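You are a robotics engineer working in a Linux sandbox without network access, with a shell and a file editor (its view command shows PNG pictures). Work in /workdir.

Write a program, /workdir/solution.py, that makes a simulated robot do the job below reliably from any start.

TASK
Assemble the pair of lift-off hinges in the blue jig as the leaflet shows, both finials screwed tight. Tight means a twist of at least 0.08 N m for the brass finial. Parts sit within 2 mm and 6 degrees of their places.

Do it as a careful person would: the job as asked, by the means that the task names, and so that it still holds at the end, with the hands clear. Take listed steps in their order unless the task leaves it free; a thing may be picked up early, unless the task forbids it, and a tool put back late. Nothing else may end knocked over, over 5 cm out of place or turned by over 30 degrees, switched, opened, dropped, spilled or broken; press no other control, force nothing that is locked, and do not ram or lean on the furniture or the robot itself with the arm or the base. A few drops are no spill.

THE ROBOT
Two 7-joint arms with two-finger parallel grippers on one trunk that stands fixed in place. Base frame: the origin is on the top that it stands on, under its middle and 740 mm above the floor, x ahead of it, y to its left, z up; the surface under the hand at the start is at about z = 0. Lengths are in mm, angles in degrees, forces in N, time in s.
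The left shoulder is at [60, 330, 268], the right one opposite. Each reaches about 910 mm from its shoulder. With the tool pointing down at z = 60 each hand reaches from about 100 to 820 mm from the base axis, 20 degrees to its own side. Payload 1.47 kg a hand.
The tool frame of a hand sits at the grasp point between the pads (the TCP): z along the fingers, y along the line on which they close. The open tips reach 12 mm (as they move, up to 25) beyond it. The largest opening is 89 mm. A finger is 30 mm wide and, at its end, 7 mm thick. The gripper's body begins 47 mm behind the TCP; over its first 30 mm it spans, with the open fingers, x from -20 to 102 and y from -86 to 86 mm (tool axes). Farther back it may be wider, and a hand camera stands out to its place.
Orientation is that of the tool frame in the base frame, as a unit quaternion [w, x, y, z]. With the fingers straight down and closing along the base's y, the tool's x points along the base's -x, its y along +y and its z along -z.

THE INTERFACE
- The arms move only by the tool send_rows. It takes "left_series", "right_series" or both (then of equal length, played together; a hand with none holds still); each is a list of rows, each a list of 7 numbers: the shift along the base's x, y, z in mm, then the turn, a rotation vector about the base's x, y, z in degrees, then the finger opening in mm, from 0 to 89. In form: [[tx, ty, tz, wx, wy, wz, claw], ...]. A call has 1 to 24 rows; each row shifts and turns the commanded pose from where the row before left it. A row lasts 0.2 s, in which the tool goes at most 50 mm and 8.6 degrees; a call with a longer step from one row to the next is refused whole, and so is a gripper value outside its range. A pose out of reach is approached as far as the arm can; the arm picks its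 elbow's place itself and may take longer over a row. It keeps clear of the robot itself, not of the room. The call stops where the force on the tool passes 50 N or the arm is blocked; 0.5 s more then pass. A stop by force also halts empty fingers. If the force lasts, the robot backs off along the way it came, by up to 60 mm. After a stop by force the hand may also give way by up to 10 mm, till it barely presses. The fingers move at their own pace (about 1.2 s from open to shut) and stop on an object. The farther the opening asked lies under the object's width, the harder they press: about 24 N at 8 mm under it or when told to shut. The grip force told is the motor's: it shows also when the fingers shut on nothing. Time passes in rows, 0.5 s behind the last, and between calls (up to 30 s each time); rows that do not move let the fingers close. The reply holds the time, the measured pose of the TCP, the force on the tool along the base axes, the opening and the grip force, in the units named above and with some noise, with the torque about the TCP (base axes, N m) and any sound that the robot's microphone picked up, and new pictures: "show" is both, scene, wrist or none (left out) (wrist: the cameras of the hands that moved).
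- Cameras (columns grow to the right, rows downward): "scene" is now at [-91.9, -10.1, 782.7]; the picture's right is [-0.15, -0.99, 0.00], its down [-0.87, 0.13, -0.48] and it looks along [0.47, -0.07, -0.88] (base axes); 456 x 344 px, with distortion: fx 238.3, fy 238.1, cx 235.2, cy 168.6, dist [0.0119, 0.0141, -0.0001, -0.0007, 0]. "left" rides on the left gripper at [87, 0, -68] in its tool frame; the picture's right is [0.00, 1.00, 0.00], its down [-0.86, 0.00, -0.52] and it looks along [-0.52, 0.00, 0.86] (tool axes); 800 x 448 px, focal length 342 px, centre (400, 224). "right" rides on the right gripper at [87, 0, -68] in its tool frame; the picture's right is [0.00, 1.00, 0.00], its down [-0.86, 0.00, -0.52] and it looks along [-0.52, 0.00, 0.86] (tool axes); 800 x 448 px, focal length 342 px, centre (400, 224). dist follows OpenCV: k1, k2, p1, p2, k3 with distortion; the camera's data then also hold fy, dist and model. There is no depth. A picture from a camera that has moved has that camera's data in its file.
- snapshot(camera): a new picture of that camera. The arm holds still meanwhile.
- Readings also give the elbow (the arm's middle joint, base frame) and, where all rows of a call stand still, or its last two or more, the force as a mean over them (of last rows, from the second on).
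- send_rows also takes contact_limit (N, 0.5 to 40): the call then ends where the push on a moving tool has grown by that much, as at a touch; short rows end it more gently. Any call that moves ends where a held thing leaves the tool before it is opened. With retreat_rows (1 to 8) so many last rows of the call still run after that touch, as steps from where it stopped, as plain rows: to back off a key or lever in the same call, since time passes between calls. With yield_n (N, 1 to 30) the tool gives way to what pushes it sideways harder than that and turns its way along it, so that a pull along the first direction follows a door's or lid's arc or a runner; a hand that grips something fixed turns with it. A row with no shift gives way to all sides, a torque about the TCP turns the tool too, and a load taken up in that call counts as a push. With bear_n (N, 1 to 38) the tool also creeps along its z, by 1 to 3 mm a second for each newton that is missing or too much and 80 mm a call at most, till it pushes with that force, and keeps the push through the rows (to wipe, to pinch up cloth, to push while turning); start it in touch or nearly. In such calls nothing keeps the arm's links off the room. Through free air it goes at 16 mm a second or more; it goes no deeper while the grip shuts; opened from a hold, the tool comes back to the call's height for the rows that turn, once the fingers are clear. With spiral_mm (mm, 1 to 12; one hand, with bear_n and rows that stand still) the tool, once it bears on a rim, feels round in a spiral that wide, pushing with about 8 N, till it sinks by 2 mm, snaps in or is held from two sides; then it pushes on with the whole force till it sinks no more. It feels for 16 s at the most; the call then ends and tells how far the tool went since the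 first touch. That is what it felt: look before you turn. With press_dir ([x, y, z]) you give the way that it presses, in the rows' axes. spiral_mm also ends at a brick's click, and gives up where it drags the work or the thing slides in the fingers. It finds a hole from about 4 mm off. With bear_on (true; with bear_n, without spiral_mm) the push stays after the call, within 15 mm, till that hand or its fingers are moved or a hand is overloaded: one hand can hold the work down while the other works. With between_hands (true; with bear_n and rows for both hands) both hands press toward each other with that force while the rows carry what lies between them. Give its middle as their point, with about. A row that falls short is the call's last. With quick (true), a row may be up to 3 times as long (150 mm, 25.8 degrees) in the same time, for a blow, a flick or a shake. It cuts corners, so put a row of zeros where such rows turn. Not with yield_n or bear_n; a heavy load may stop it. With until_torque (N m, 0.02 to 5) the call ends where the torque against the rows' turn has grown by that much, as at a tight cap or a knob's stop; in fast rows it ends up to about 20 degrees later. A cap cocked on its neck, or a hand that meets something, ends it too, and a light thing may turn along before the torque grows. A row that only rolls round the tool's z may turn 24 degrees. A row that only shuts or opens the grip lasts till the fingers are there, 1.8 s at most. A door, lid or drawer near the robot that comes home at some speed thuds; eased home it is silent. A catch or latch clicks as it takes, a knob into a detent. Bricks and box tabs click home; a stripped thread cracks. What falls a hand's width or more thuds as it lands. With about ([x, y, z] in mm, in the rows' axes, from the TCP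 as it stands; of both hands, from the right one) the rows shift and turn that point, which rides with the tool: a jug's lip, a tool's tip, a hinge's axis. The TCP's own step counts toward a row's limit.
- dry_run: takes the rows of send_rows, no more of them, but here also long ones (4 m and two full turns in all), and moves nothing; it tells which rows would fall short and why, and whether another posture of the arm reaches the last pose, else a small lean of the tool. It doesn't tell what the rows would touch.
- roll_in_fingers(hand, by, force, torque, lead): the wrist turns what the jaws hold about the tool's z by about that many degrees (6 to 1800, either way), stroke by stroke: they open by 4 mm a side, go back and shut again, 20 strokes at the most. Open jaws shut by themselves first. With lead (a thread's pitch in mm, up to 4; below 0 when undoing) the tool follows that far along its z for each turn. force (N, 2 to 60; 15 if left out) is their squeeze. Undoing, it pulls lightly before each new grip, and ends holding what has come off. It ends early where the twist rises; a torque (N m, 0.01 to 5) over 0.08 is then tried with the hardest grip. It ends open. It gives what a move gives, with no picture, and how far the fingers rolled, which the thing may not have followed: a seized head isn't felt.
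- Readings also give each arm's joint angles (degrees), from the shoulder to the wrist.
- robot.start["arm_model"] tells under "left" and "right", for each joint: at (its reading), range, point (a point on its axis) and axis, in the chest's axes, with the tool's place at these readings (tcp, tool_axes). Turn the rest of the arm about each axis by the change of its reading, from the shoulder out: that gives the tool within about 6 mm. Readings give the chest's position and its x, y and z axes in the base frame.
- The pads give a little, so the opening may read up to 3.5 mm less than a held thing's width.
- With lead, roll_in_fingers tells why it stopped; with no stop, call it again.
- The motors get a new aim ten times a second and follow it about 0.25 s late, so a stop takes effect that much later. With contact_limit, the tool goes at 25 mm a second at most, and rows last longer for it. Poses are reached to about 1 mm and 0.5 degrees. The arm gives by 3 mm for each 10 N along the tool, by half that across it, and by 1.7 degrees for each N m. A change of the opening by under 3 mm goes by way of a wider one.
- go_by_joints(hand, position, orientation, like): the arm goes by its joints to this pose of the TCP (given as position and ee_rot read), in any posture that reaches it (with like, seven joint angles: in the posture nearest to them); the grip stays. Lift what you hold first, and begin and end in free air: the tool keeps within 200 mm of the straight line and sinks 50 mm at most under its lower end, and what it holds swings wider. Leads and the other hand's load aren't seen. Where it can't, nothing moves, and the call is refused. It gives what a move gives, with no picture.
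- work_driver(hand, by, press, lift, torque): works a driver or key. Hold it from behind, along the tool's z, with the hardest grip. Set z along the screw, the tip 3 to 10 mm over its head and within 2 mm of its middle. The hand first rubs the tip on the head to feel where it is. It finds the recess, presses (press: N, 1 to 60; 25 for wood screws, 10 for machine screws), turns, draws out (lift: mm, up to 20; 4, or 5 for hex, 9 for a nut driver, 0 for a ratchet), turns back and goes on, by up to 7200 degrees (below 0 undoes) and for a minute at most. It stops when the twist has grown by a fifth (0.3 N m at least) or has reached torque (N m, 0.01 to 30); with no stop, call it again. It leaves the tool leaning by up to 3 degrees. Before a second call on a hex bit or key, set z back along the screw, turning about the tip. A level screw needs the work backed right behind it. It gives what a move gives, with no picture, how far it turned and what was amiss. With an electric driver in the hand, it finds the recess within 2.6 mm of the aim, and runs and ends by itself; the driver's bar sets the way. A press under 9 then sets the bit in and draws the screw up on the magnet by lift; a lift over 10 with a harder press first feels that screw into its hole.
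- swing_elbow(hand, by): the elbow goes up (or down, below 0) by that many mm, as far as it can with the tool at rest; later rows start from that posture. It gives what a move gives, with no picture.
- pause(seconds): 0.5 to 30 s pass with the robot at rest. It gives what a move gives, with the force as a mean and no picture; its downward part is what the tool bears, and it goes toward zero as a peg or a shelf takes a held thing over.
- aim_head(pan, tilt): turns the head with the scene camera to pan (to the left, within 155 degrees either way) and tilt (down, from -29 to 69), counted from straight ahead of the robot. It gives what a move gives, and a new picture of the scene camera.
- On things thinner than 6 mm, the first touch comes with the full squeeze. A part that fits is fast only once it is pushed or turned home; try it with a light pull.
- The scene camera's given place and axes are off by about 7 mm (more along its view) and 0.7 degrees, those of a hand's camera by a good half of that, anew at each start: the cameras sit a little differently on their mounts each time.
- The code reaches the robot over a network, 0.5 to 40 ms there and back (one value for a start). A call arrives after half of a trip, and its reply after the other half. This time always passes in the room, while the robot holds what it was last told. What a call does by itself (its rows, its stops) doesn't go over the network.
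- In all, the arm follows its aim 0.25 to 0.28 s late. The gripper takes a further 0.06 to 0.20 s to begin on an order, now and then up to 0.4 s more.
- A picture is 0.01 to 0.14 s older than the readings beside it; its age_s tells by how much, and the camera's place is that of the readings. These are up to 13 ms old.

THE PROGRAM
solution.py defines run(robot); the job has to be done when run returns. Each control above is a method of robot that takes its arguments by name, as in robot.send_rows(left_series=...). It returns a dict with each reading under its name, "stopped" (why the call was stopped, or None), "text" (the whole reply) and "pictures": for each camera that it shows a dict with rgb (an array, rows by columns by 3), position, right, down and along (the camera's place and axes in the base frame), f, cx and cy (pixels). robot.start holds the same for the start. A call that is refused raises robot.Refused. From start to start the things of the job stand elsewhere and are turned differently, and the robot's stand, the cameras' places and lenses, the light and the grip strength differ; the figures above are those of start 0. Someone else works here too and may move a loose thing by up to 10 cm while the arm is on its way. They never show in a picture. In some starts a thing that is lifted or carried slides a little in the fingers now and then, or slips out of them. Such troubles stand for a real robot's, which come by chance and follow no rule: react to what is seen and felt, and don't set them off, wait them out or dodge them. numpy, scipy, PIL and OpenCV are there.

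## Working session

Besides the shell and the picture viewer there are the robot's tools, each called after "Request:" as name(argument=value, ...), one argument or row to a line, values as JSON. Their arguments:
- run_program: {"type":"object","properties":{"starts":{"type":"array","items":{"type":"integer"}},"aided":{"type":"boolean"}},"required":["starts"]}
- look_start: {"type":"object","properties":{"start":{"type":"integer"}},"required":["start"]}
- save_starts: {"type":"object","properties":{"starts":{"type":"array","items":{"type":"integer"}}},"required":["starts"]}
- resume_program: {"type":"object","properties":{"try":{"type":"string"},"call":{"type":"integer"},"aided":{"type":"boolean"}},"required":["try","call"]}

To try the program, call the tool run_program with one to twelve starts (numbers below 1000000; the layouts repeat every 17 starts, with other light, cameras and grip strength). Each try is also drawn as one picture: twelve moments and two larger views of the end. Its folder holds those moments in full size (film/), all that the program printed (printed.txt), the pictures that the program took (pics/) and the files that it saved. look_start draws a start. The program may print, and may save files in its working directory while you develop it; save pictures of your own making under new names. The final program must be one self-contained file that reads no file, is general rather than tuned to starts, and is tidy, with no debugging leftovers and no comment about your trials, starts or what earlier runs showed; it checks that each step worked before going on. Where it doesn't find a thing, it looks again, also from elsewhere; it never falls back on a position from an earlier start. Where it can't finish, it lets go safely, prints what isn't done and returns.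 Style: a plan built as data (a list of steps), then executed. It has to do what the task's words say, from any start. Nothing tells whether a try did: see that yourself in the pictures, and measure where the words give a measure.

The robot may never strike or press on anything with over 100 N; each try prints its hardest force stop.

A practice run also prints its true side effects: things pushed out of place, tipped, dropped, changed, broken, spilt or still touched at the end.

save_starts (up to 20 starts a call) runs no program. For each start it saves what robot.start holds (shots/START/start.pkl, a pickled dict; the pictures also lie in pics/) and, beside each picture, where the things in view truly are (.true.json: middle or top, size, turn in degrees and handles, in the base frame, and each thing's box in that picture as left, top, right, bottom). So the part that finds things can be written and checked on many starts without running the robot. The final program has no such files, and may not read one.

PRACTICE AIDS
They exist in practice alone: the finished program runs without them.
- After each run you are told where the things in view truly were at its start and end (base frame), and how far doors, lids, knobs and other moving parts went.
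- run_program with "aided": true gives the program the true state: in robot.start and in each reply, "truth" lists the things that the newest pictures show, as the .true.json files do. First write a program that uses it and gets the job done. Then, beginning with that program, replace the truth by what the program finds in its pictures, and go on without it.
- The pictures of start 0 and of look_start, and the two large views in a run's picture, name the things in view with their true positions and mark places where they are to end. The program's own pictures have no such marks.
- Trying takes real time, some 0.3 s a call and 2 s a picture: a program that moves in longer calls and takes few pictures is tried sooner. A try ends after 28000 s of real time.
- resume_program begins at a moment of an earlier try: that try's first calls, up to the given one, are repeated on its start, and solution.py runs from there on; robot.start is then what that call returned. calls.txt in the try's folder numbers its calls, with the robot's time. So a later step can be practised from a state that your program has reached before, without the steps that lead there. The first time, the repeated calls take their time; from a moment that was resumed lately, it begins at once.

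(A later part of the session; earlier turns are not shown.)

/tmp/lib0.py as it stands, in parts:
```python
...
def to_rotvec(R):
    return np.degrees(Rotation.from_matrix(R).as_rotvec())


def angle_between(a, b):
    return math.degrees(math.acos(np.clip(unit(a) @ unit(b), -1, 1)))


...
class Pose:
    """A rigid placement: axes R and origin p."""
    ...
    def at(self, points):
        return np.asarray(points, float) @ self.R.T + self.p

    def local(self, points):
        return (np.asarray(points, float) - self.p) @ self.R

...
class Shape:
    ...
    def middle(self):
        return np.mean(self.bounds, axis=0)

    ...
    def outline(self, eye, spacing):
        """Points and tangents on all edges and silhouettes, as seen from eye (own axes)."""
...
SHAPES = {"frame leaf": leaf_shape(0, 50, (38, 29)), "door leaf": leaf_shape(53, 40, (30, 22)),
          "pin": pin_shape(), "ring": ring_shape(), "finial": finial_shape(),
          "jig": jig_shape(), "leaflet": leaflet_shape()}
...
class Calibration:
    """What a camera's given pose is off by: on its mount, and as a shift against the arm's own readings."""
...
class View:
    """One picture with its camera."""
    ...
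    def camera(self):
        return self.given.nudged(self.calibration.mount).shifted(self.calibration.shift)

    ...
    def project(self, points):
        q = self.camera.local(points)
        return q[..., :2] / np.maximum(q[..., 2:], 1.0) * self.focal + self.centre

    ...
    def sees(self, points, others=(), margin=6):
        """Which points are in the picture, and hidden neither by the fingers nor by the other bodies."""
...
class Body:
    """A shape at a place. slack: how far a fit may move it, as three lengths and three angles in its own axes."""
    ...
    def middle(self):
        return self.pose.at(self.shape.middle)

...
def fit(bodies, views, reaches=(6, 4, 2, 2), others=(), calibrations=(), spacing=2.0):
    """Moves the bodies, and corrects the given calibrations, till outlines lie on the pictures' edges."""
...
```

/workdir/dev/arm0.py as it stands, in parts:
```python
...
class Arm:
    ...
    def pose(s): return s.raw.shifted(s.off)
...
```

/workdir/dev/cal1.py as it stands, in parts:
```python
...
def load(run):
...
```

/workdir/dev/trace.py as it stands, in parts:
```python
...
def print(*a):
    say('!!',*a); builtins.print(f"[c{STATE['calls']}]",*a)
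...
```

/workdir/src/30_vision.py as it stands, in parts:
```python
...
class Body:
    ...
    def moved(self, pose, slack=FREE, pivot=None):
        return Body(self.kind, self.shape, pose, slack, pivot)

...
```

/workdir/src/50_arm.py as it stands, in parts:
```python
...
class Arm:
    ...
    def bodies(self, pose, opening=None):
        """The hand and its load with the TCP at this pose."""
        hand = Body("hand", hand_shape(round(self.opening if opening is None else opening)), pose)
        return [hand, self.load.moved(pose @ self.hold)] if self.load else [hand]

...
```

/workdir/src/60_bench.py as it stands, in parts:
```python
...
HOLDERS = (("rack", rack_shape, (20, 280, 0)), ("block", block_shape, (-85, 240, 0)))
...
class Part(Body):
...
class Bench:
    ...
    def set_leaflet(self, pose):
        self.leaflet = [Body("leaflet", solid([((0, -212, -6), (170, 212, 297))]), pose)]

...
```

```bash
cd /workdir; cut -c1-220 runs/018_start0/trace.txt | grep -v "view [0-9]*$"
```

```text
=== survey [] c0 real 0
   c2 l t3.4 n14 p[279.9 432.4 321.2] y90 l0 e[-0.1  2.4  1.2] F[-0.5, 0.5, -0.4] w89.1 j7 -97 el495  
   c3 r t4.1 n1 p[ 404.4 -225.   324.5] y0 l0 e[ 0.   0.1 -0.1] F[0.8, 0.1, -0.5] w88.9 j7 -139 el526  
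   c5 r t7.4 n14 p[ 279.3 -430.5  320.2] y90 l0 e[-0.7 -0.5  0.2] F[1.1, -0.1, -0.1] w88.9 j7 -80 el455  
   c8 r t9.4 n4 p[ 279.3 -504.1  319.8] y90 l0 e[-0.7  0.7 -0.2] F[-0.2, 0.5, -0.9] w88.9 j7 -89 el451  
   c10 l t11.2 n6 p[294.2 291.4 281.8] y90 l25 e[-1.3  0.7  1.8] F[-0.4, 1.4, -0.3] w89.1 j7 -91 el485  
   c13 l t13.5 n9 p[339.1  74.5 175.1] y50 l12 e[-0.7  0.9  0.1] F[-0.1, 0.0, -0.2] w89.1 j7 -102 el565  
   c16 l t16.7 n13 p[291.  169.7 169. ] y135 l10 e[-0.3  0.5 -1. ] F[-0.4, 0.0, -0.2] w89.1 j7 -24 el508  
   c19 l t18.9 n8 p[245.9 124.8 280. ] y180 l15 e[-0.6 -0.9  0. ] F[0.4, 1.2, -0.4] w89.1 j7 28 el449  
   c22 l t20.9 n7 p[266.8 -25.1 261.2] y215 l15 e[0.  1.4 1.2] F[0.6, -0.9, -0.4] w89.1 j7 72 el493  
   c25 l t23.1 n8 p[302.5 184.  189.9] y255 l20 e[-1.2  2.9 -0.1] F[0.7, 0.3, 0.0] w89.1 j7 85 el455  
   c28 l t28.3 n23 p[280.3 380.3 320.2] y90 l0 e[0.3 0.3 0.2] F[-0.3, -0.6, 0.2] w89.1 j7 -83 el477  
   c30 r t30.0 n6 p[ 292.2 -439.4  280.1] y90 l25 e[0.6 0.3 0.1] F[0.2, -0.6, -0.1] w88.9 j7 -88 el431  
   c33 r t32.4 n9 p[ 337.5 -222.2  173. ] y50 l12 e[-0.6  0.8 -2. ] F[0.3, -0.4, 0.0] w88.9 j7 -93 el510  
   c36 r t35.6 n13 p[ 291.2 -318.9  167.6] y135 l10 e[-0.8 -0.6 -2.4] F[-0.5, 0.1, 0.1] w88.9 j7 -29 el444  
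   c39 r t37.8 n8 p[ 315.6 -271.6  278.1] y180 l15 e[-1.4  2.7 -1.9] F[-0.3, -0.7, 0.1] w88.9 j7 19 el462  
   c42 r t39.8 n7 p[ 264.8 -121.6  259.6] y215 l15 e[-1.2  0.8 -0.4] F[0.4, 0.8, 0.2] w88.9 j7 71 el500  
   c45 r t42.0 n8 p[ 298.4 -330.4  191.8] y255 l20 e[-1.4  0.   1.8] F[-0.1, 0.2, -0.2] w88.9 j7 82 el480  
  jig [329.8 -70.5   0. ] r[ 0.  0. -0.] [0.86, 0.77, 0.75, 0.82, 0.76] [-1.92 -1.41  2.65 -0.57  0.14  0.33] [ 2.23  0.05  0.52 -0.16 -0.04 -0.13] (2.7s)
  leaflet [ 491.3 -146.     8.8] r[ 0.8 29.5 -4.8] (1.5s)
      judge [3, 6, 2, 4, 1] frame leaf mid [349.8 168.8  58.2] tilt 0.3 az 60 sup 0.69 merit 0.61 moved [-0.2  0.3  0.2]
  recognise True frame leaf mid [349.8 168.8  58.2] tilt 0.3 az 60 | true [350.0, 169.0, 58.0] yaw 90.0 tilt 0 (0.6s)
      judge [9, 12, 8, 10, 7] frame leaf mid [ 349.7 -309.5   58.1] tilt 0.2 az -20 sup 0.62 merit 0.50 moved [-0.  -0.   0.1]
  recognise True frame leaf mid [ 349.7 -309.5   58.1] tilt 0.2 az -20 | true [350.0, -309.0, 58.0] yaw -90.0 tilt 0 (0.5s)
      judge [3, 2, 6, 4, 5] pin mid [245.  124.9  46. ] tilt 0.1 az -80 sup 0.75 merit 0.46 moved [ 0.1  0.4 -0. ]
  recognise True pin mid [245.  124.9  46. ] tilt 0.1 az -80 | true [245.0, 125.0, 46.0] yaw -90.0 tilt 0 (0.8s)
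      judge [9, 8, 12, 11, 10] pin mid [ 244.9 -265.4   45.9] tilt 0.1 az -51 sup 0.68 merit 0.40 moved [ 0.1  0.  -0.1]
  recognise True pin mid [ 244.9 -265.4   45.9] tilt 0.1 az -51 | true [245.0, -265.0, 46.0] yaw -90.0 tilt 0 (0.7s)
      spot [236. 154.  25.] [3, 2, 6, 4, 5] ring mid [236.6 154.2  26.9] tilt 0.0 az 80 sup 0.83 merit 0.78
  recognise True ring mid [236.6 154.2  26.9] tilt 0.0 az 80 | true [237.0, 155.0, 27.0] yaw -97.0 tilt 0 (1.9s)
      spot [ 247. -302.   25.] [9, 8, 12, 11, 7] ring mid [ 246.4 -303.4   26.3] tilt 134.5 az 143 sup 0.58 merit 0.50
  recognise True ring mid [ 246.4 -303.4   26.3] tilt 134.5 az 143 | true [247.0, -303.0, 27.0] yaw -104.0 tilt 0 (1.6s)
      spot [ 369. -471.   14.] [12, 9, 7, 8, 10] door leaf mid [ 373.3 -471.1    6.1] tilt 89.3 az -158 sup 0.74 merit 0.73
      spot [279. 264.  15.] [6, 3, 2, 1, 4] door leaf mid [270.6 268.8   7.2] tilt 84.9 az -20 sup 0.72 merit 0.71
  recognise True door leaf mid [ 373.3 -471.1    6.1] tilt 89.3 az -158 | true [373.0, -471.0, 5.0] yaw -67.0 tilt 90 (4.0s)
      spot [279. 264.  15.] [6, 3, 2, 1, 4] door leaf mid [270.6 268.8   7.2] tilt 84.9 az -20 sup 0.72 merit 0.71
  recognise True door leaf mid [270.6 268.8   7.2] tilt 84.9 az -20 | true [271.0, 269.0, 7.0] yaw 69.0 tilt 85 (2.5s)
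      spot [407. 294.  14.] [6, 3, 1, 2, 4] finial mid [407.6 294.6  13.3] tilt 0.0 az -145 sup 0.76 merit 0.73
      spot [ 446. -269.   13.] [8, 12, 10, 7, 5] finial mid [ 446.2 -269.3   13.3] tilt 0.0 az -117 sup 0.73 merit 0.67
  recognise True finial mid [407.6 294.6  13.3] tilt 0.0 az -145 | true [408.0, 295.0, 13.0] yaw -129.0 tilt 0 (3.2s)
      spot [ 446. -269.   13.] [8, 12, 10, 7, 5] finial mid [ 446.2 -269.3   13.3] tilt 0.0 az -117 sup 0.73 merit 0.67
  recognise True finial mid [ 446.2 -269.3   13.3] tilt 0.0 az -117 | true [446.0, -269.0, 13.0] yaw 63.0 tilt 0 (2.1s)
=== make_room ['left finial'] c46 real 65
=== make_room ['right finial'] c46 real 66
=== make_room ['left door leaf'] c46 real 66
=== make_room ['right door leaf'] c46 real 67
=== seat ['left frame leaf'] c46 real 67
- take
   c48 r t71.7 n23 p[ 280.1 -501.2  319.4] y90 l0 e[ 0.1 -0.7 -0.6] F[0.9, 0.1, -0.2] w88.9 j7 -88 el451  
   c50 l t73.2 n1 p[280.3 380.1 320.1] y90 l0 e[0.3 0.1 0.1] F[0.0, 0.9, -0.4] w23.9 j7 -83 el477  
   c51 l t75.5 n9 p[351.1 179.6 150.3] y90 l0 e[1.2 2.6 0.6] F[1.2, -0.3, -0.5] w23.9 j7 -61 el561  
      judge [13] frame leaf mid [350.  168.7  58.2] tilt 0.3 az 60 sup 0.78 merit 0.68 moved [ 0.2 -0.1  0. ]
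   c53 l t77.5 n6 p[349.8 178.1 122.6] y90 l0 e[-0.3  1.2 -0.1] F[0.7, -0.6, 0.0] w23.9 j7 -61 el562 7  
   c54 l t78.6 n3 p[350.4 176.8 111. ] y90 l1 e[ 0.3 -0.1  0.3] F[0.4, 0.7, -1.3] w23.9 j7 -62 el566 7  
   c55 l t80.1 n5 p[349.5 177.5 105. ] y90 l0 e[-0.6  0.6  0.3] F[-0.3, -0.1, -0.3] w23.9 j7 -61 el564 4  
  clasp left use 0 cost 0.00 hold [29.   0.  96.5] r[  0. 180.   0.]
   c56 l t81.5 n1 p[349.7 177.2 105.2] y90 l0 e[-0.4  0.3  0.5] F[1.0, 0.0, 0.1] w2.9 j7 -61 el564  
   c57 l t83.4 n7 p[350.5 177.4 139.7] y90 l0 e[0.4 0.5 0. ] F[-0.3, -0.7, -2.4] w2.9 j7 -61 el560 20  
- carry_to_station
   c59 l t85.9 n9 p[329.7  26.7 152.4] y90 l0 e[-0.2  1.9 -2.6] F[0.6, -0.1, -2.5] w2.9 j7 -43 el565  
  hold before [29.5  0.  96.9] r[   0.  -179.9    0. ]
  hold after  [29.4  0.  96.9] r[  -0.  -179.9   -0. ] [14] -> 0.7755083973963383 gap [ 0.  -0.  -0.2] frame leaf mid [329.6  18.4 105.4] tilt 0.2 az 43 | true [330.0, 18.0, 105.0] yaw 90.0 tilt 0 (0.0s)
   c61 l t87.1 n3 p[330.7  26.2 141.3] y90 l0 e[ 0.8  1.5 -0.7] F[0.4, 1.0, -1.2] w2.9 j7 -43 el565 7  
   c62 l t88.0 n2 p[330.   23.9 132.2] y90 l0 e[ 0.1 -0.8  0.2] F[-0.6, 0.2, -1.8] w2.9 j7 -42 el565 7  
   c63 l t88.8 n1 p[329.2  24.4 128.4] y90 l0 e[-0.7 -0.3  0.4] F[-0.6, 0.2, -0.7] w2.9 j7 -42 el559 7  
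   c64 l t92.5 n14 p[330.3  24.3 107.4] y90 l0 e[ 0.4 -0.4  5.4] F[-1.1, 1.2, 0.2] w2.9 j7 -42 el562 10 stopped in row 14 (left hand): the force on the tool changed by as much as was asked; the  
  short 0.4 off [ 0.4 -0.4  0.4] (0.0s)
   c65 l t93.6 n1 p[330.3  24.3 107.4] y90 l0 e[0. 0. 0.] F[-0.5, 0.4, -0.5] w17.0 j7 -42 el562  
   c66 l t95.1 n5 p[328.7  25.1 172.7] y90 l0 e[-1.6  0.8  0.3] F[-0.2, -0.2, 0.1] w17.0 j7 -43 el566  
      judge [15] frame leaf mid [329.8  16.2  60.4] tilt 0.1 az 179 sup 0.75 merit 0.60 moved [-0.1 -0.2  0.4]
=== seat ['right frame leaf'] c67 real 105
- take
   c68 l t97.3 n1 p[328.8  25.  172.3] y90 l0 e[-1.5  0.7 -0.1] F[0.2, 0.3, 0.5] w88.7 j7 -43 el566  
   c70 l t100.2 n12 p[281.  382.1 320.3] y90 l0 e[1.  2.1 0.3] F[-0.4, 0.5, 0.3] w88.7 j7 -82 el475  
   c72 r t102.0 n1 p[ 280.1 -501.   319.2] y90 l0 e[ 0.1 -0.5 -0.8] F[-0.3, -0.7, -0.2] w24.0 j7 -88 el451  
   c73 r t104.3 n9 p[ 350.3 -319.4  150.3] y90 l0 e[ 0.5 -1.8  0.7] F[-0.1, 0.1, 0.1] w24.0 j7 -63 el516  
      judge [16] frame leaf mid [ 350.1 -309.5   58.1] tilt 0.2 az -21 sup 0.69 merit 0.51 moved [0.4 0.1 0. ]
   c75 r t106.2 n6 p[ 349.7 -318.5  122.5] y90 l0 e[-0.4 -1.  -0.1] F[-1.0, 1.1, 0.0] w24.0 j7 -62 el528 7  
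   c76 r t107.4 n3 p[ 351.1 -318.1  110. ] y90 l0 e[ 1.  -0.6 -0.6] F[0.8, -0.5, -0.1] w24.0 j7 -63 el530 7  
   c77 r t108.7 n4 p[ 350.3 -316.8  104.5] y90 l0 e[ 0.2  0.7 -0.1] F[0.0, -0.5, 0.2] w24.0 j7 -63 el531 4  
  clasp right use 0 cost 0.00 hold [29.   0.  96.5] r[  0. 180.   0.]
   c78 r t110.0 n1 p[ 350.3 -316.8  104.5] y90 l0 e[ 0.2  0.7 -0.1] F[-0.9, -0.4, -0.8] w2.9 j7 -63 el535  
   c79 r t111.9 n7 p[ 351. -317.  140.] y90 l0 e[0.9 0.5 0.4] F[0.0, -0.2, -0.7] w2.9 j7 -63 el522 20  
- carry_to_station
   c81 r t114.3 n9 p[ 330.9 -165.9  154.8] y90 l0 e[ 1.1 -1.1  0.4] F[0.7, -0.5, -2.5] w2.9 j7 -47 el550  
  hold before [28.   0.  96.5] r[ -0.  179.8   0. ]
  hold after  [28.1  0.1 96.5] r[ -0.1 179.8   0.1] [17] -> 0.6972521229321349 gap [0.1 0.1 0.1] frame leaf mid [ 331.  -158.4  108.4] tilt 0.1 az -68 | true [331.0, -158.0, 108.0] yaw -90.0 tilt 0 (0.0s)
   c83 r t115.5 n3 p[ 329.7 -164.9  141.1] y90 l0 e[ 0.1  0.  -0.3] F[0.4, 0.8, -1.7] w2.9 j7 -47 el554 7  
   c84 r t116.4 n2 p[ 329.8 -163.4  130.9] y90 l0 e[ 0.2  1.5 -0.5] F[-0.5, 1.1, -1.0] w2.9 j7 -47 el557 7  
   c85 r t117.1 n1 p[ 329.4 -164.9  127.1] y90 l0 e[-0.2  0.  -0.3] F[0.5, -0.5, -1.2] w2.9 j7 -47 el558 7  
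   c86 r t120.5 n13 p[ 330.5 -164.7  106.4] y90 l0 e[0.9 0.2 5. ] F[-0.1, -0.8, 0.4] w2.9 j7 -48 el559 10 stopped in row 13 (right hand): the force on the tool changed by as much as was asked; the 
  short 0.0 off [0.9 0.2 0. ] (0.0s)
   c87 r t121.4 n1 p[ 330.5 -164.7  106.3] y90 l0 e[ 0.   0.  -0.1] F[0.6, 0.0, -0.5] w16.7 j7 -48 el559  
   c88 r t122.9 n5 p[ 329.9 -164.5  172.2] y90 l0 e[-0.6  0.2  0.8] F[-0.2, 0.5, 0.2] w16.7 j7 -47 el549  
      judge [18] frame leaf mid [ 330.6 -157.3   60.9] tilt 0.0 az -165 sup 0.75 merit 0.57 moved [0.9 0.3 0.9]
=== seat ['left pin'] c89 real 131
- take
   c90 r t125.4 n1 p[ 330.1 -164.5  172. ] y90 l0 e[-0.4  0.2  0.6] F[0.2, 0.2, -0.4] w88.5 j7 -47 el549  
   c92 r t128.3 n12 p[ 277.7 -500.   319.6] y90 l0 e[-2.3  0.5 -0.4] F[0.8, 0.0, -0.1] w88.5 j7 -85 el438  
   c94 l t130.1 n1 p[281.3 381.9 320.4] y90 l0 e[1.3 1.9 0.4] F[0.8, -0.9, 0.2] w24.7 j7 -82 el475  
   c95 l t132.6 n10 p[245.9 127.5 132.7] y135 l1 e[ 0.8  2.7 -1. ] F[0.8, 0.7, 0.4] w24.7 j7 -11 el540  
      judge [19] pin mid [245.3 124.8  46. ] tilt 0.1 az -80 sup 0.76 merit 0.53 moved [ 0.3 -0.1 -0. ]
   c97 l t134.7 n6 p[245.6 127.2 107. ] y135 l1 e[0.3 2.5 0.3] F[0.3, 0.0, 0.5] w24.7 j7 -10 el544 7  
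   c98 l t135.8 n3 p[245.6 124.4  94.7] y135 l0 e[ 0.3 -0.3 -0. ] F[-0.2, 0.3, -0.4] w24.7 j7 -10 el550 7  
   c99 l t137.1 n4 p[246.1 124.5  89.5] y135 l0 e[ 0.8 -0.2  0.8] F[-0.3, -0.1, -0.8] w24.7 j7 -10 el549 4  
  clasp left use 0 cost 0.00 hold [ 0.  -0.  80.8] r[  0. 180.   0.]
   c100 l t138.5 n1 p[246.1 124.6  89.4] y135 l0 e[ 0.8 -0.1  0.7] F[-0.6, 0.3, 0.1] w7.8 j7 -10 el549  
   c101 l t140.4 n7 p[245.6 124.7 124. ] y135 l0 e[0.3 0.  0.3] F[0.0, 0.2, 0.6] w7.8 j7 -11 el540 20  
- carry_to_station
   c103 l t143.2 n11 p[330.5  -6.2 168.7] y90 l0 e[ 0.6 -1.1  0.3] F[-0.7, 0.0, -0.5] w7.8 j7 -40 el561  
  hold before [-0.8 -0.  81.4] r[  0.  179.9  -0. ]
  hold after  [-1.   0.  81.4] r[  0.  179.9  -0. ] [20] -> 0.6453863830783816 gap [-0.2  0.3  0.1] pin mid [330.6  -5.3 125.3] tilt 0.2 az -141 | true [330.0, -5.0, 126.0] yaw -135.0 tilt 0 (0.0s)
   c105 l t144.3 n3 p[330.7  -4.7 155.8] y90 l0 e[0.8 0.6 0.4] F[0.7, 0.1, -0.4] w7.8 j7 -40 el561 7  
   c106 l t145.5 n3 p[329.5  -5.1 145.2] y90 l0 e[-0.4  0.2 -0.2] F[0.3, 0.8, 0.1] w7.8 j7 -40 el558 7  
   c107 l t146.2 n1 p[330.2  -5.3 141.8] y90 l0 e[0.3 0.  0.4] F[-0.1, 1.0, -1.0] w7.8 j7 -39 el562 7  
   c108 l t151.3 n22 p[330.4  -6.3 103.3] y90 l1 e[ 0.5 -1.   4.9] F[0.2, 0.0, 0.4] w7.8 j7 -38 el558 10 stopped in row 22 (left hand): the force on the tool changed by as much as was asked; the  
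  short -0.1 off [ 0.5 -1.  -0.1] (0.0s)
   c109 l t152.4 n1 p[330.4  -6.3 103.2] y90 l1 e[ 0.   0.  -0.1] F[-0.9, -0.1, -0.5] w21.5 j7 -38 el558  
   c110 l t154.0 n5 p[330.4  -5.3 168.2] y90 l0 e[ 0.   1.  -0.1] F[0.3, -0.4, -0.4] w21.5 j7 -41 el565  
      judge [21] pin mid [330.   -4.6  58.9] tilt 0.0 az -11 sup 0.65 merit 0.60 moved [ 0.2 -0.  -1.1]
=== seat ['right pin'] c111 real 158
- take
   c112 l t156.3 n1 p[330.4  -5.4 167.9] y90 l1 e[ 0.   0.9 -0.4] F[0.4, -0.5, 0.0] w88.4 j7 -41 el561  
   c114 l t159.5 n13 p[278.2 382.2 319.7] y90 l0 e[-1.8  2.2 -0.3] F[-0.3, 0.4, -0.2] w88.4 j7 -86 el481  
   c116 r t161.2 n1 p[ 277.9 -499.6  319.5] y90 l0 e[-2.1  0.9 -0.5] F[0.7, 0.1, 0.5] w25.0 j7 -85 el441  
   c117 r t164.2 n12 p[ 242.9 -264.8  131.9] y165 l0 e[-2.   0.7 -1.8] F[0.0, 1.2, 0.4] w25.0 j7 7 el467  
      judge [22] pin mid [ 245.3 -265.2   45.9] tilt 0.1 az -51 sup 0.66 merit 0.40 moved [ 0.4  0.2 -0. ]
   c119 r t166.1 n6 p[ 243.6 -264.6  106.2] y165 l0 e[-1.7  0.7 -0.5] F[0.4, -0.5, 0.1] w25.0 j7 7 el481 7  
   c120 r t167.3 n3 p[ 244.4 -264.3   94.7] y165 l0 e[-0.9  1.   0. ] F[-0.4, 0.0, 0.2] w25.0 j7 7 el490 7  
   c121 r t168.8 n5 p[ 245.3 -265.8   88.8] y165 l0 e[ 0.  -0.5  0.1] F[-0.6, -0.3, 0.0] w25.0 j7 6 el494 4  
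  clasp right use 0 cost 0.00 hold [ 0.   0.  80.8] r[  0. 180.   0.]
   c122 r t170.1 n1 p[ 245.2 -265.8   88.7] y165 l0 e[-0.1 -0.5  0. ] F[-0.4, -0.6, 0.2] w7.8 j7 6 el494  
   c123 r t172.0 n7 p[ 245.2 -265.1  122.7] y165 l0 e[-0.1  0.2 -1. ] F[-0.4, -0.2, -1.0] w7.8 j7 7 el474 20  
- carry_to_station
   c125 r t175.8 n15 p[ 330.3 -136.8  167.3] y90 l0 e[ 0.5 -0.  -0.5] F[-0.7, 0.1, 0.0] w7.8 j7 -50 el557  
  hold before [ 0.2  0.  80.8] r[ -0. 180.  -0.]
  hold after  [-0.6  0.1 80.8] r[ -0.  180.   -0.1] [23] -> 0.6025245166652464 gap [-0.1 -0.1 -0.1] pin mid [ 330.3 -137.2  124.5] tilt 0.2 az -78 | true [330.0, -137.0, 125.0] yaw -15.0 tilt 0 (0.0s)
   c127 r t176.9 n3 p[ 330.4 -135.8  154.6] y90 l0 e[ 0.6  0.2 -0.2] F[0.1, 0.3, 0.0] w7.8 j7 -50 el557 7  
   c128 r t177.8 n2 p[ 329.5 -136.6  144.7] y90 l0 e[-0.3 -0.6 -0.1] F[-0.3, 0.1, -0.2] w7.8 j7 -50 el560 7  
   c129 r t178.6 n1 p[ 328.7 -135.8  140.3] y90 l0 e[-1.1  0.2 -0.5] F[-0.2, -0.2, -0.6] w7.8 j7 -50 el562 7  
   c130 r t183.5 n22 p[ 330.6 -134.5  102.6] y90 l0 e[0.8 1.5 4.8] F[-1.1, -1.9, 6.9] w7.8 j7 -50 el564 10  
  short -0.2 off [ 0.8  1.5 -0.2] (0.0s)
   c131 r t185.1 n1 p[ 330.4 -134.6  102.6] y90 l0 e[0.6 1.4 4.8] F[0.0, 0.5, -0.4] w21.9 j7 -51 el564  
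   c132 r t186.6 n5 p[ 329.5 -134.9  164. ] y90 l0 e[-0.3  1.1  1.2] F[-0.2, -0.1, 0.3] w21.9 j7 -50 el560  
      judge [24] pin mid [ 330.2 -136.5   57.8] tilt 0.0 az 1 sup 0.68 merit 0.60 moved [ 0.4  0.  -2.1]
- find right pin
   c134 r t188.5 n1 p[ 329.6 -134.9  163.7] y90 l0 e[-0.2  1.1  0.9] F[0.6, 0.1, -0.2] w88.6 j7 -50 el557  
   c136 r t190.8 n8 p[ 313.  -167.5  101.7] y120 l15 e[ 0.6 -0.2  1.7] F[-0.5, -0.3, 0.8] w88.6 j7 -18 el566  
   c139 r t194.8 n16 p[ 299.7 -118.1  101.9] y210 l15 e[0.3 0.6 1.9] F[0.6, 0.1, 1.0] w88.6 j7 51 el567  
   c142 r t200.2 n24 p[ 348.1 -165.9  102.6] y60 l15 e[0.1 1.4 2.6] F[0.0, 0.2, -0.8] w88.6 j7 -64 el566  
      judge [26, 25, 27] pin mid [ 329.9 -136.3   57.8] tilt 0.1 az 14 sup 0.37 merit 0.25 moved [-0.3  0.3 -0. ]
      judge [26, 25, 27] pin mid [ 329.9 -136.2   59.9] tilt 0.1 az 38 sup 0.40 merit 0.28 moved [ 0.1  0.4 -0.1]
      judge [27, 25] pin mid [ 244.8 -265.4   46. ] tilt 0.0 az -25 sup 0.07 merit 0.04 moved [0.1 0.1 0. ]
      spot [304. -45.  24.] [26] pin mid [307.9 -39.6  23.3] tilt 52.3 az -58 sup 0.22 merit 0.13
      spot [ 347. -216.   12.] [25, 27] pin mid [ 345.5 -203.2   15.1] tilt 57.0 az 114 sup 0.31 merit 0.25
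      spot [ 302. -202.   19.] [26, 27, 25] pin mid [ 307.4 -189.    34.9] tilt 132.7 az -95 sup 0.18 merit 0.15
      spot [ 291. -107.    5.] [25, 26] pin mid [ 298.9 -101.4   10. ] tilt 86.7 az 88 sup 0.69 merit 0.52
  recognise True pin mid [ 298.9 -101.4   10. ] tilt 86.7 az 88 | true [330.0, -135.0, 60.0] yaw -15.0 tilt 0 (3.7s)
!! seat: the right pin is not in its place
- take
!! seat: no arm finds a way there
- take
!! seat: no arm finds a way there
- take
!! seat: no arm finds a way there
- take
!! seat: no arm finds a way there
- take
!! seat: no arm finds a way there
- take
!! seat: no arm finds a way there
- take
!! seat: no arm finds a way there
!! Not done: seat pin -1
   c144 r t207.2 n2 p[ 346.  -165.5  145.4] y60 l15 e[-2.   1.8  1.8] F[0.3, 0.4, -0.3] w88.6 j7 -66 el562  
   c146 r t210.1 n12 p[ 277.8 -498.2  319.9] y90 l0 e[-2.2  2.3 -0.1] F[-0.2, -0.4, -0.1] w88.6 j7 -92 el468  
```

View /workdir/runs/018_start0/film.png

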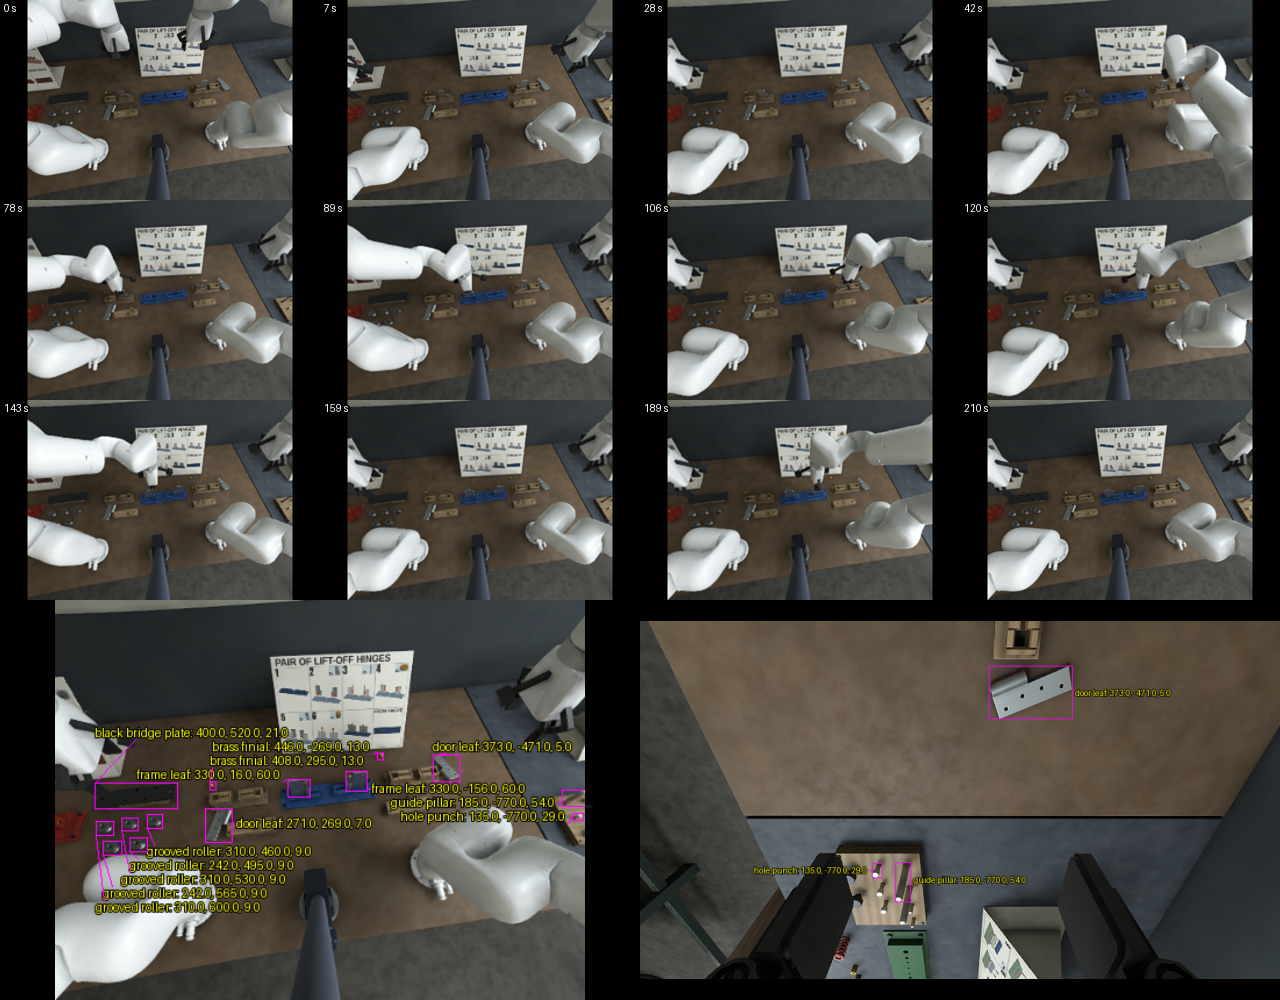

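```bash
cd /workdir; cat > dev/off.py <<'E'
import os,sys,pickle,time,glob
os.system(f'cd /workdir; cat src/[1-9]*.py > /tmp/lib{os.getpid()}.tmp; mv /tmp/lib{os.getpid()}.tmp /tmp/lib0.py'); sys.path.insert(0,'/tmp'); sys.dont_write_bytecode=True
from lib0 import *
np.set_printoptions(suppress=True, precision=2, linewidth=200)
class Log:
    def __init__(s,run):
        s.d=pickle.load(open(f'/workdir/runs/{run}/log.pkl','rb')); s.cals={}; s.cache={}; s.e=s.d['views']
    def view(s,i):
        if i not in s.cache:
            e=s.e[i]; c=s.cals.setdefault(e['cam'],Calibration()); c.shift=e['shift']; c.mount=e['mount']
            s.cache[i]=View(dict(e['pic'],rgb=cv2.imdecode(e['png'],1)),c,e['opening']); s.cache[i].index=i
        return s.cache[i]
    def views(s,*I): return [s.view(i) for i in I]
    def bench(s,i):
        b=Bench(); F=[Pose(*p) for p in s.d['fixtures']]; b.jig=F[0]
        shapes=[('jig',SHAPES['jig'])]+[(k,sh(side)) for k,sh,_ in HOLDERS for side in(1,-1)]
        b.fixtures=[Body(k,sh,p) for (k,sh),p in zip(shapes,F)]; b.set_leaflet(Pose(*s.d['leaflet'][0]))
        for k,(R,p,done) in s.e[i]['parts'].items():
            q=b.parts[k]=Part(*k,b.jig); q.pose=Pose(R,p); q.done=done
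        return b
    def arms(s,i):
        return [(Pose(R,p),w,l and (l[0],l[1],Pose(l[2],l[3]),l[4])) for R,p,w,l in s.e[i]['arms']]
def B(b): return f"{b.kind} mid {b.middle.round(1)} tilt {angle_between(b.pose.R[:,2],Z):.1f} az {math.degrees(math.atan2(b.pose.R[1,2],b.pose.R[0,2])):.0f} sup {b.support:.2f} merit {b.merit:.2f}"
def P(p): return f"{np.round(p.p,1)} r{np.round(to_rotvec(p.R),1)}"
def draw(v,bodies,scale=1,im=None,col=(0,255,0),others=()):
    if im is None: im=cv2.resize(np.ascontiguousarray((255*(v.rgb[...,::-1]/255.)**0.7).astype(np.uint8)),None,fx=scale,fy=scale,interpolation=cv2.INTER_CUBIC)
    for b in bodies:
        p,_=b.shape.outline(b.pose.local(v.camera.p),1.5); p=b.pose.at(p); p=p[v.sees(p,[*bodies,*others])]
        for q in (v.project(p)+.5)*scale: im[int(q[1]),int(q[0])]=col
    return im
def crop(v,bodies,size=160,scale=2,at=None,others=()):
    im=draw(v,bodies,scale,others=others); c=v.project(bodies[0].middle if at is None else at)*scale
    return cv2.getRectSubPix(im,(size*scale,size*scale),(float(int(c[0])),float(int(c[1]))))
def mosaic(ims,out='/tmp/m.png',cols=4):
    h=max(i.shape[0] for i in ims); w=max(i.shape[1] for i in ims); rows=-(-len(ims)//cols)
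    o=np.zeros((rows*(h+2),cols*(w+2),3),np.uint8)
    for k,i in enumerate(ims): o[k//cols*(h+2):k//cols*(h+2)+i.shape[0],k%cols*(w+2):k%cols*(w+2)+i.shape[1]]=i
    cv2.imwrite(out,o)
E
cat > /tmp/t.py <<'E'
import sys; sys.path.insert(0,'/workdir/dev')
from off import *
L=Log('018_start0'); b=L.bench(25); pin=b.parts['pin',-1]; fr=b.parts['frame leaf',-1]; pin.pose=pin.goal
V=L.views(24,25,26,27)
ims=[crop(v,[pin,fr],260,1,others=b.fixtures) for v in V]
p2,f2=pin.moved(pin.pose),fr.moved(fr.pose); fit([p2,f2],V,(6,4,2,2),b.fixtures); print(B(p2)); print(B(f2), P(f2.pose))
ims+=[crop(v,[p2,f2],130,2,at=pin.pose.at((0,0,55)),others=b.fixtures) for v in V]
r=L.bench(13).parts['ring',-1]
ims+=[crop(v,[r],52,5) for v in L.views(9,8,12,11)]
mosaic(ims)
E
python3 /tmp/t.py
```

```text
pin mid [ 330.4 -135.4   60.5] tilt 0.3 az 109 sup 0.58 merit 0.00
frame leaf mid [ 330.3 -156.3   60.4] tilt 0.1 az 45 sup 0.59 merit 0.00 [ 330.2 -135.3   10.4] r[ -0.1  -0.  -89.9]
```

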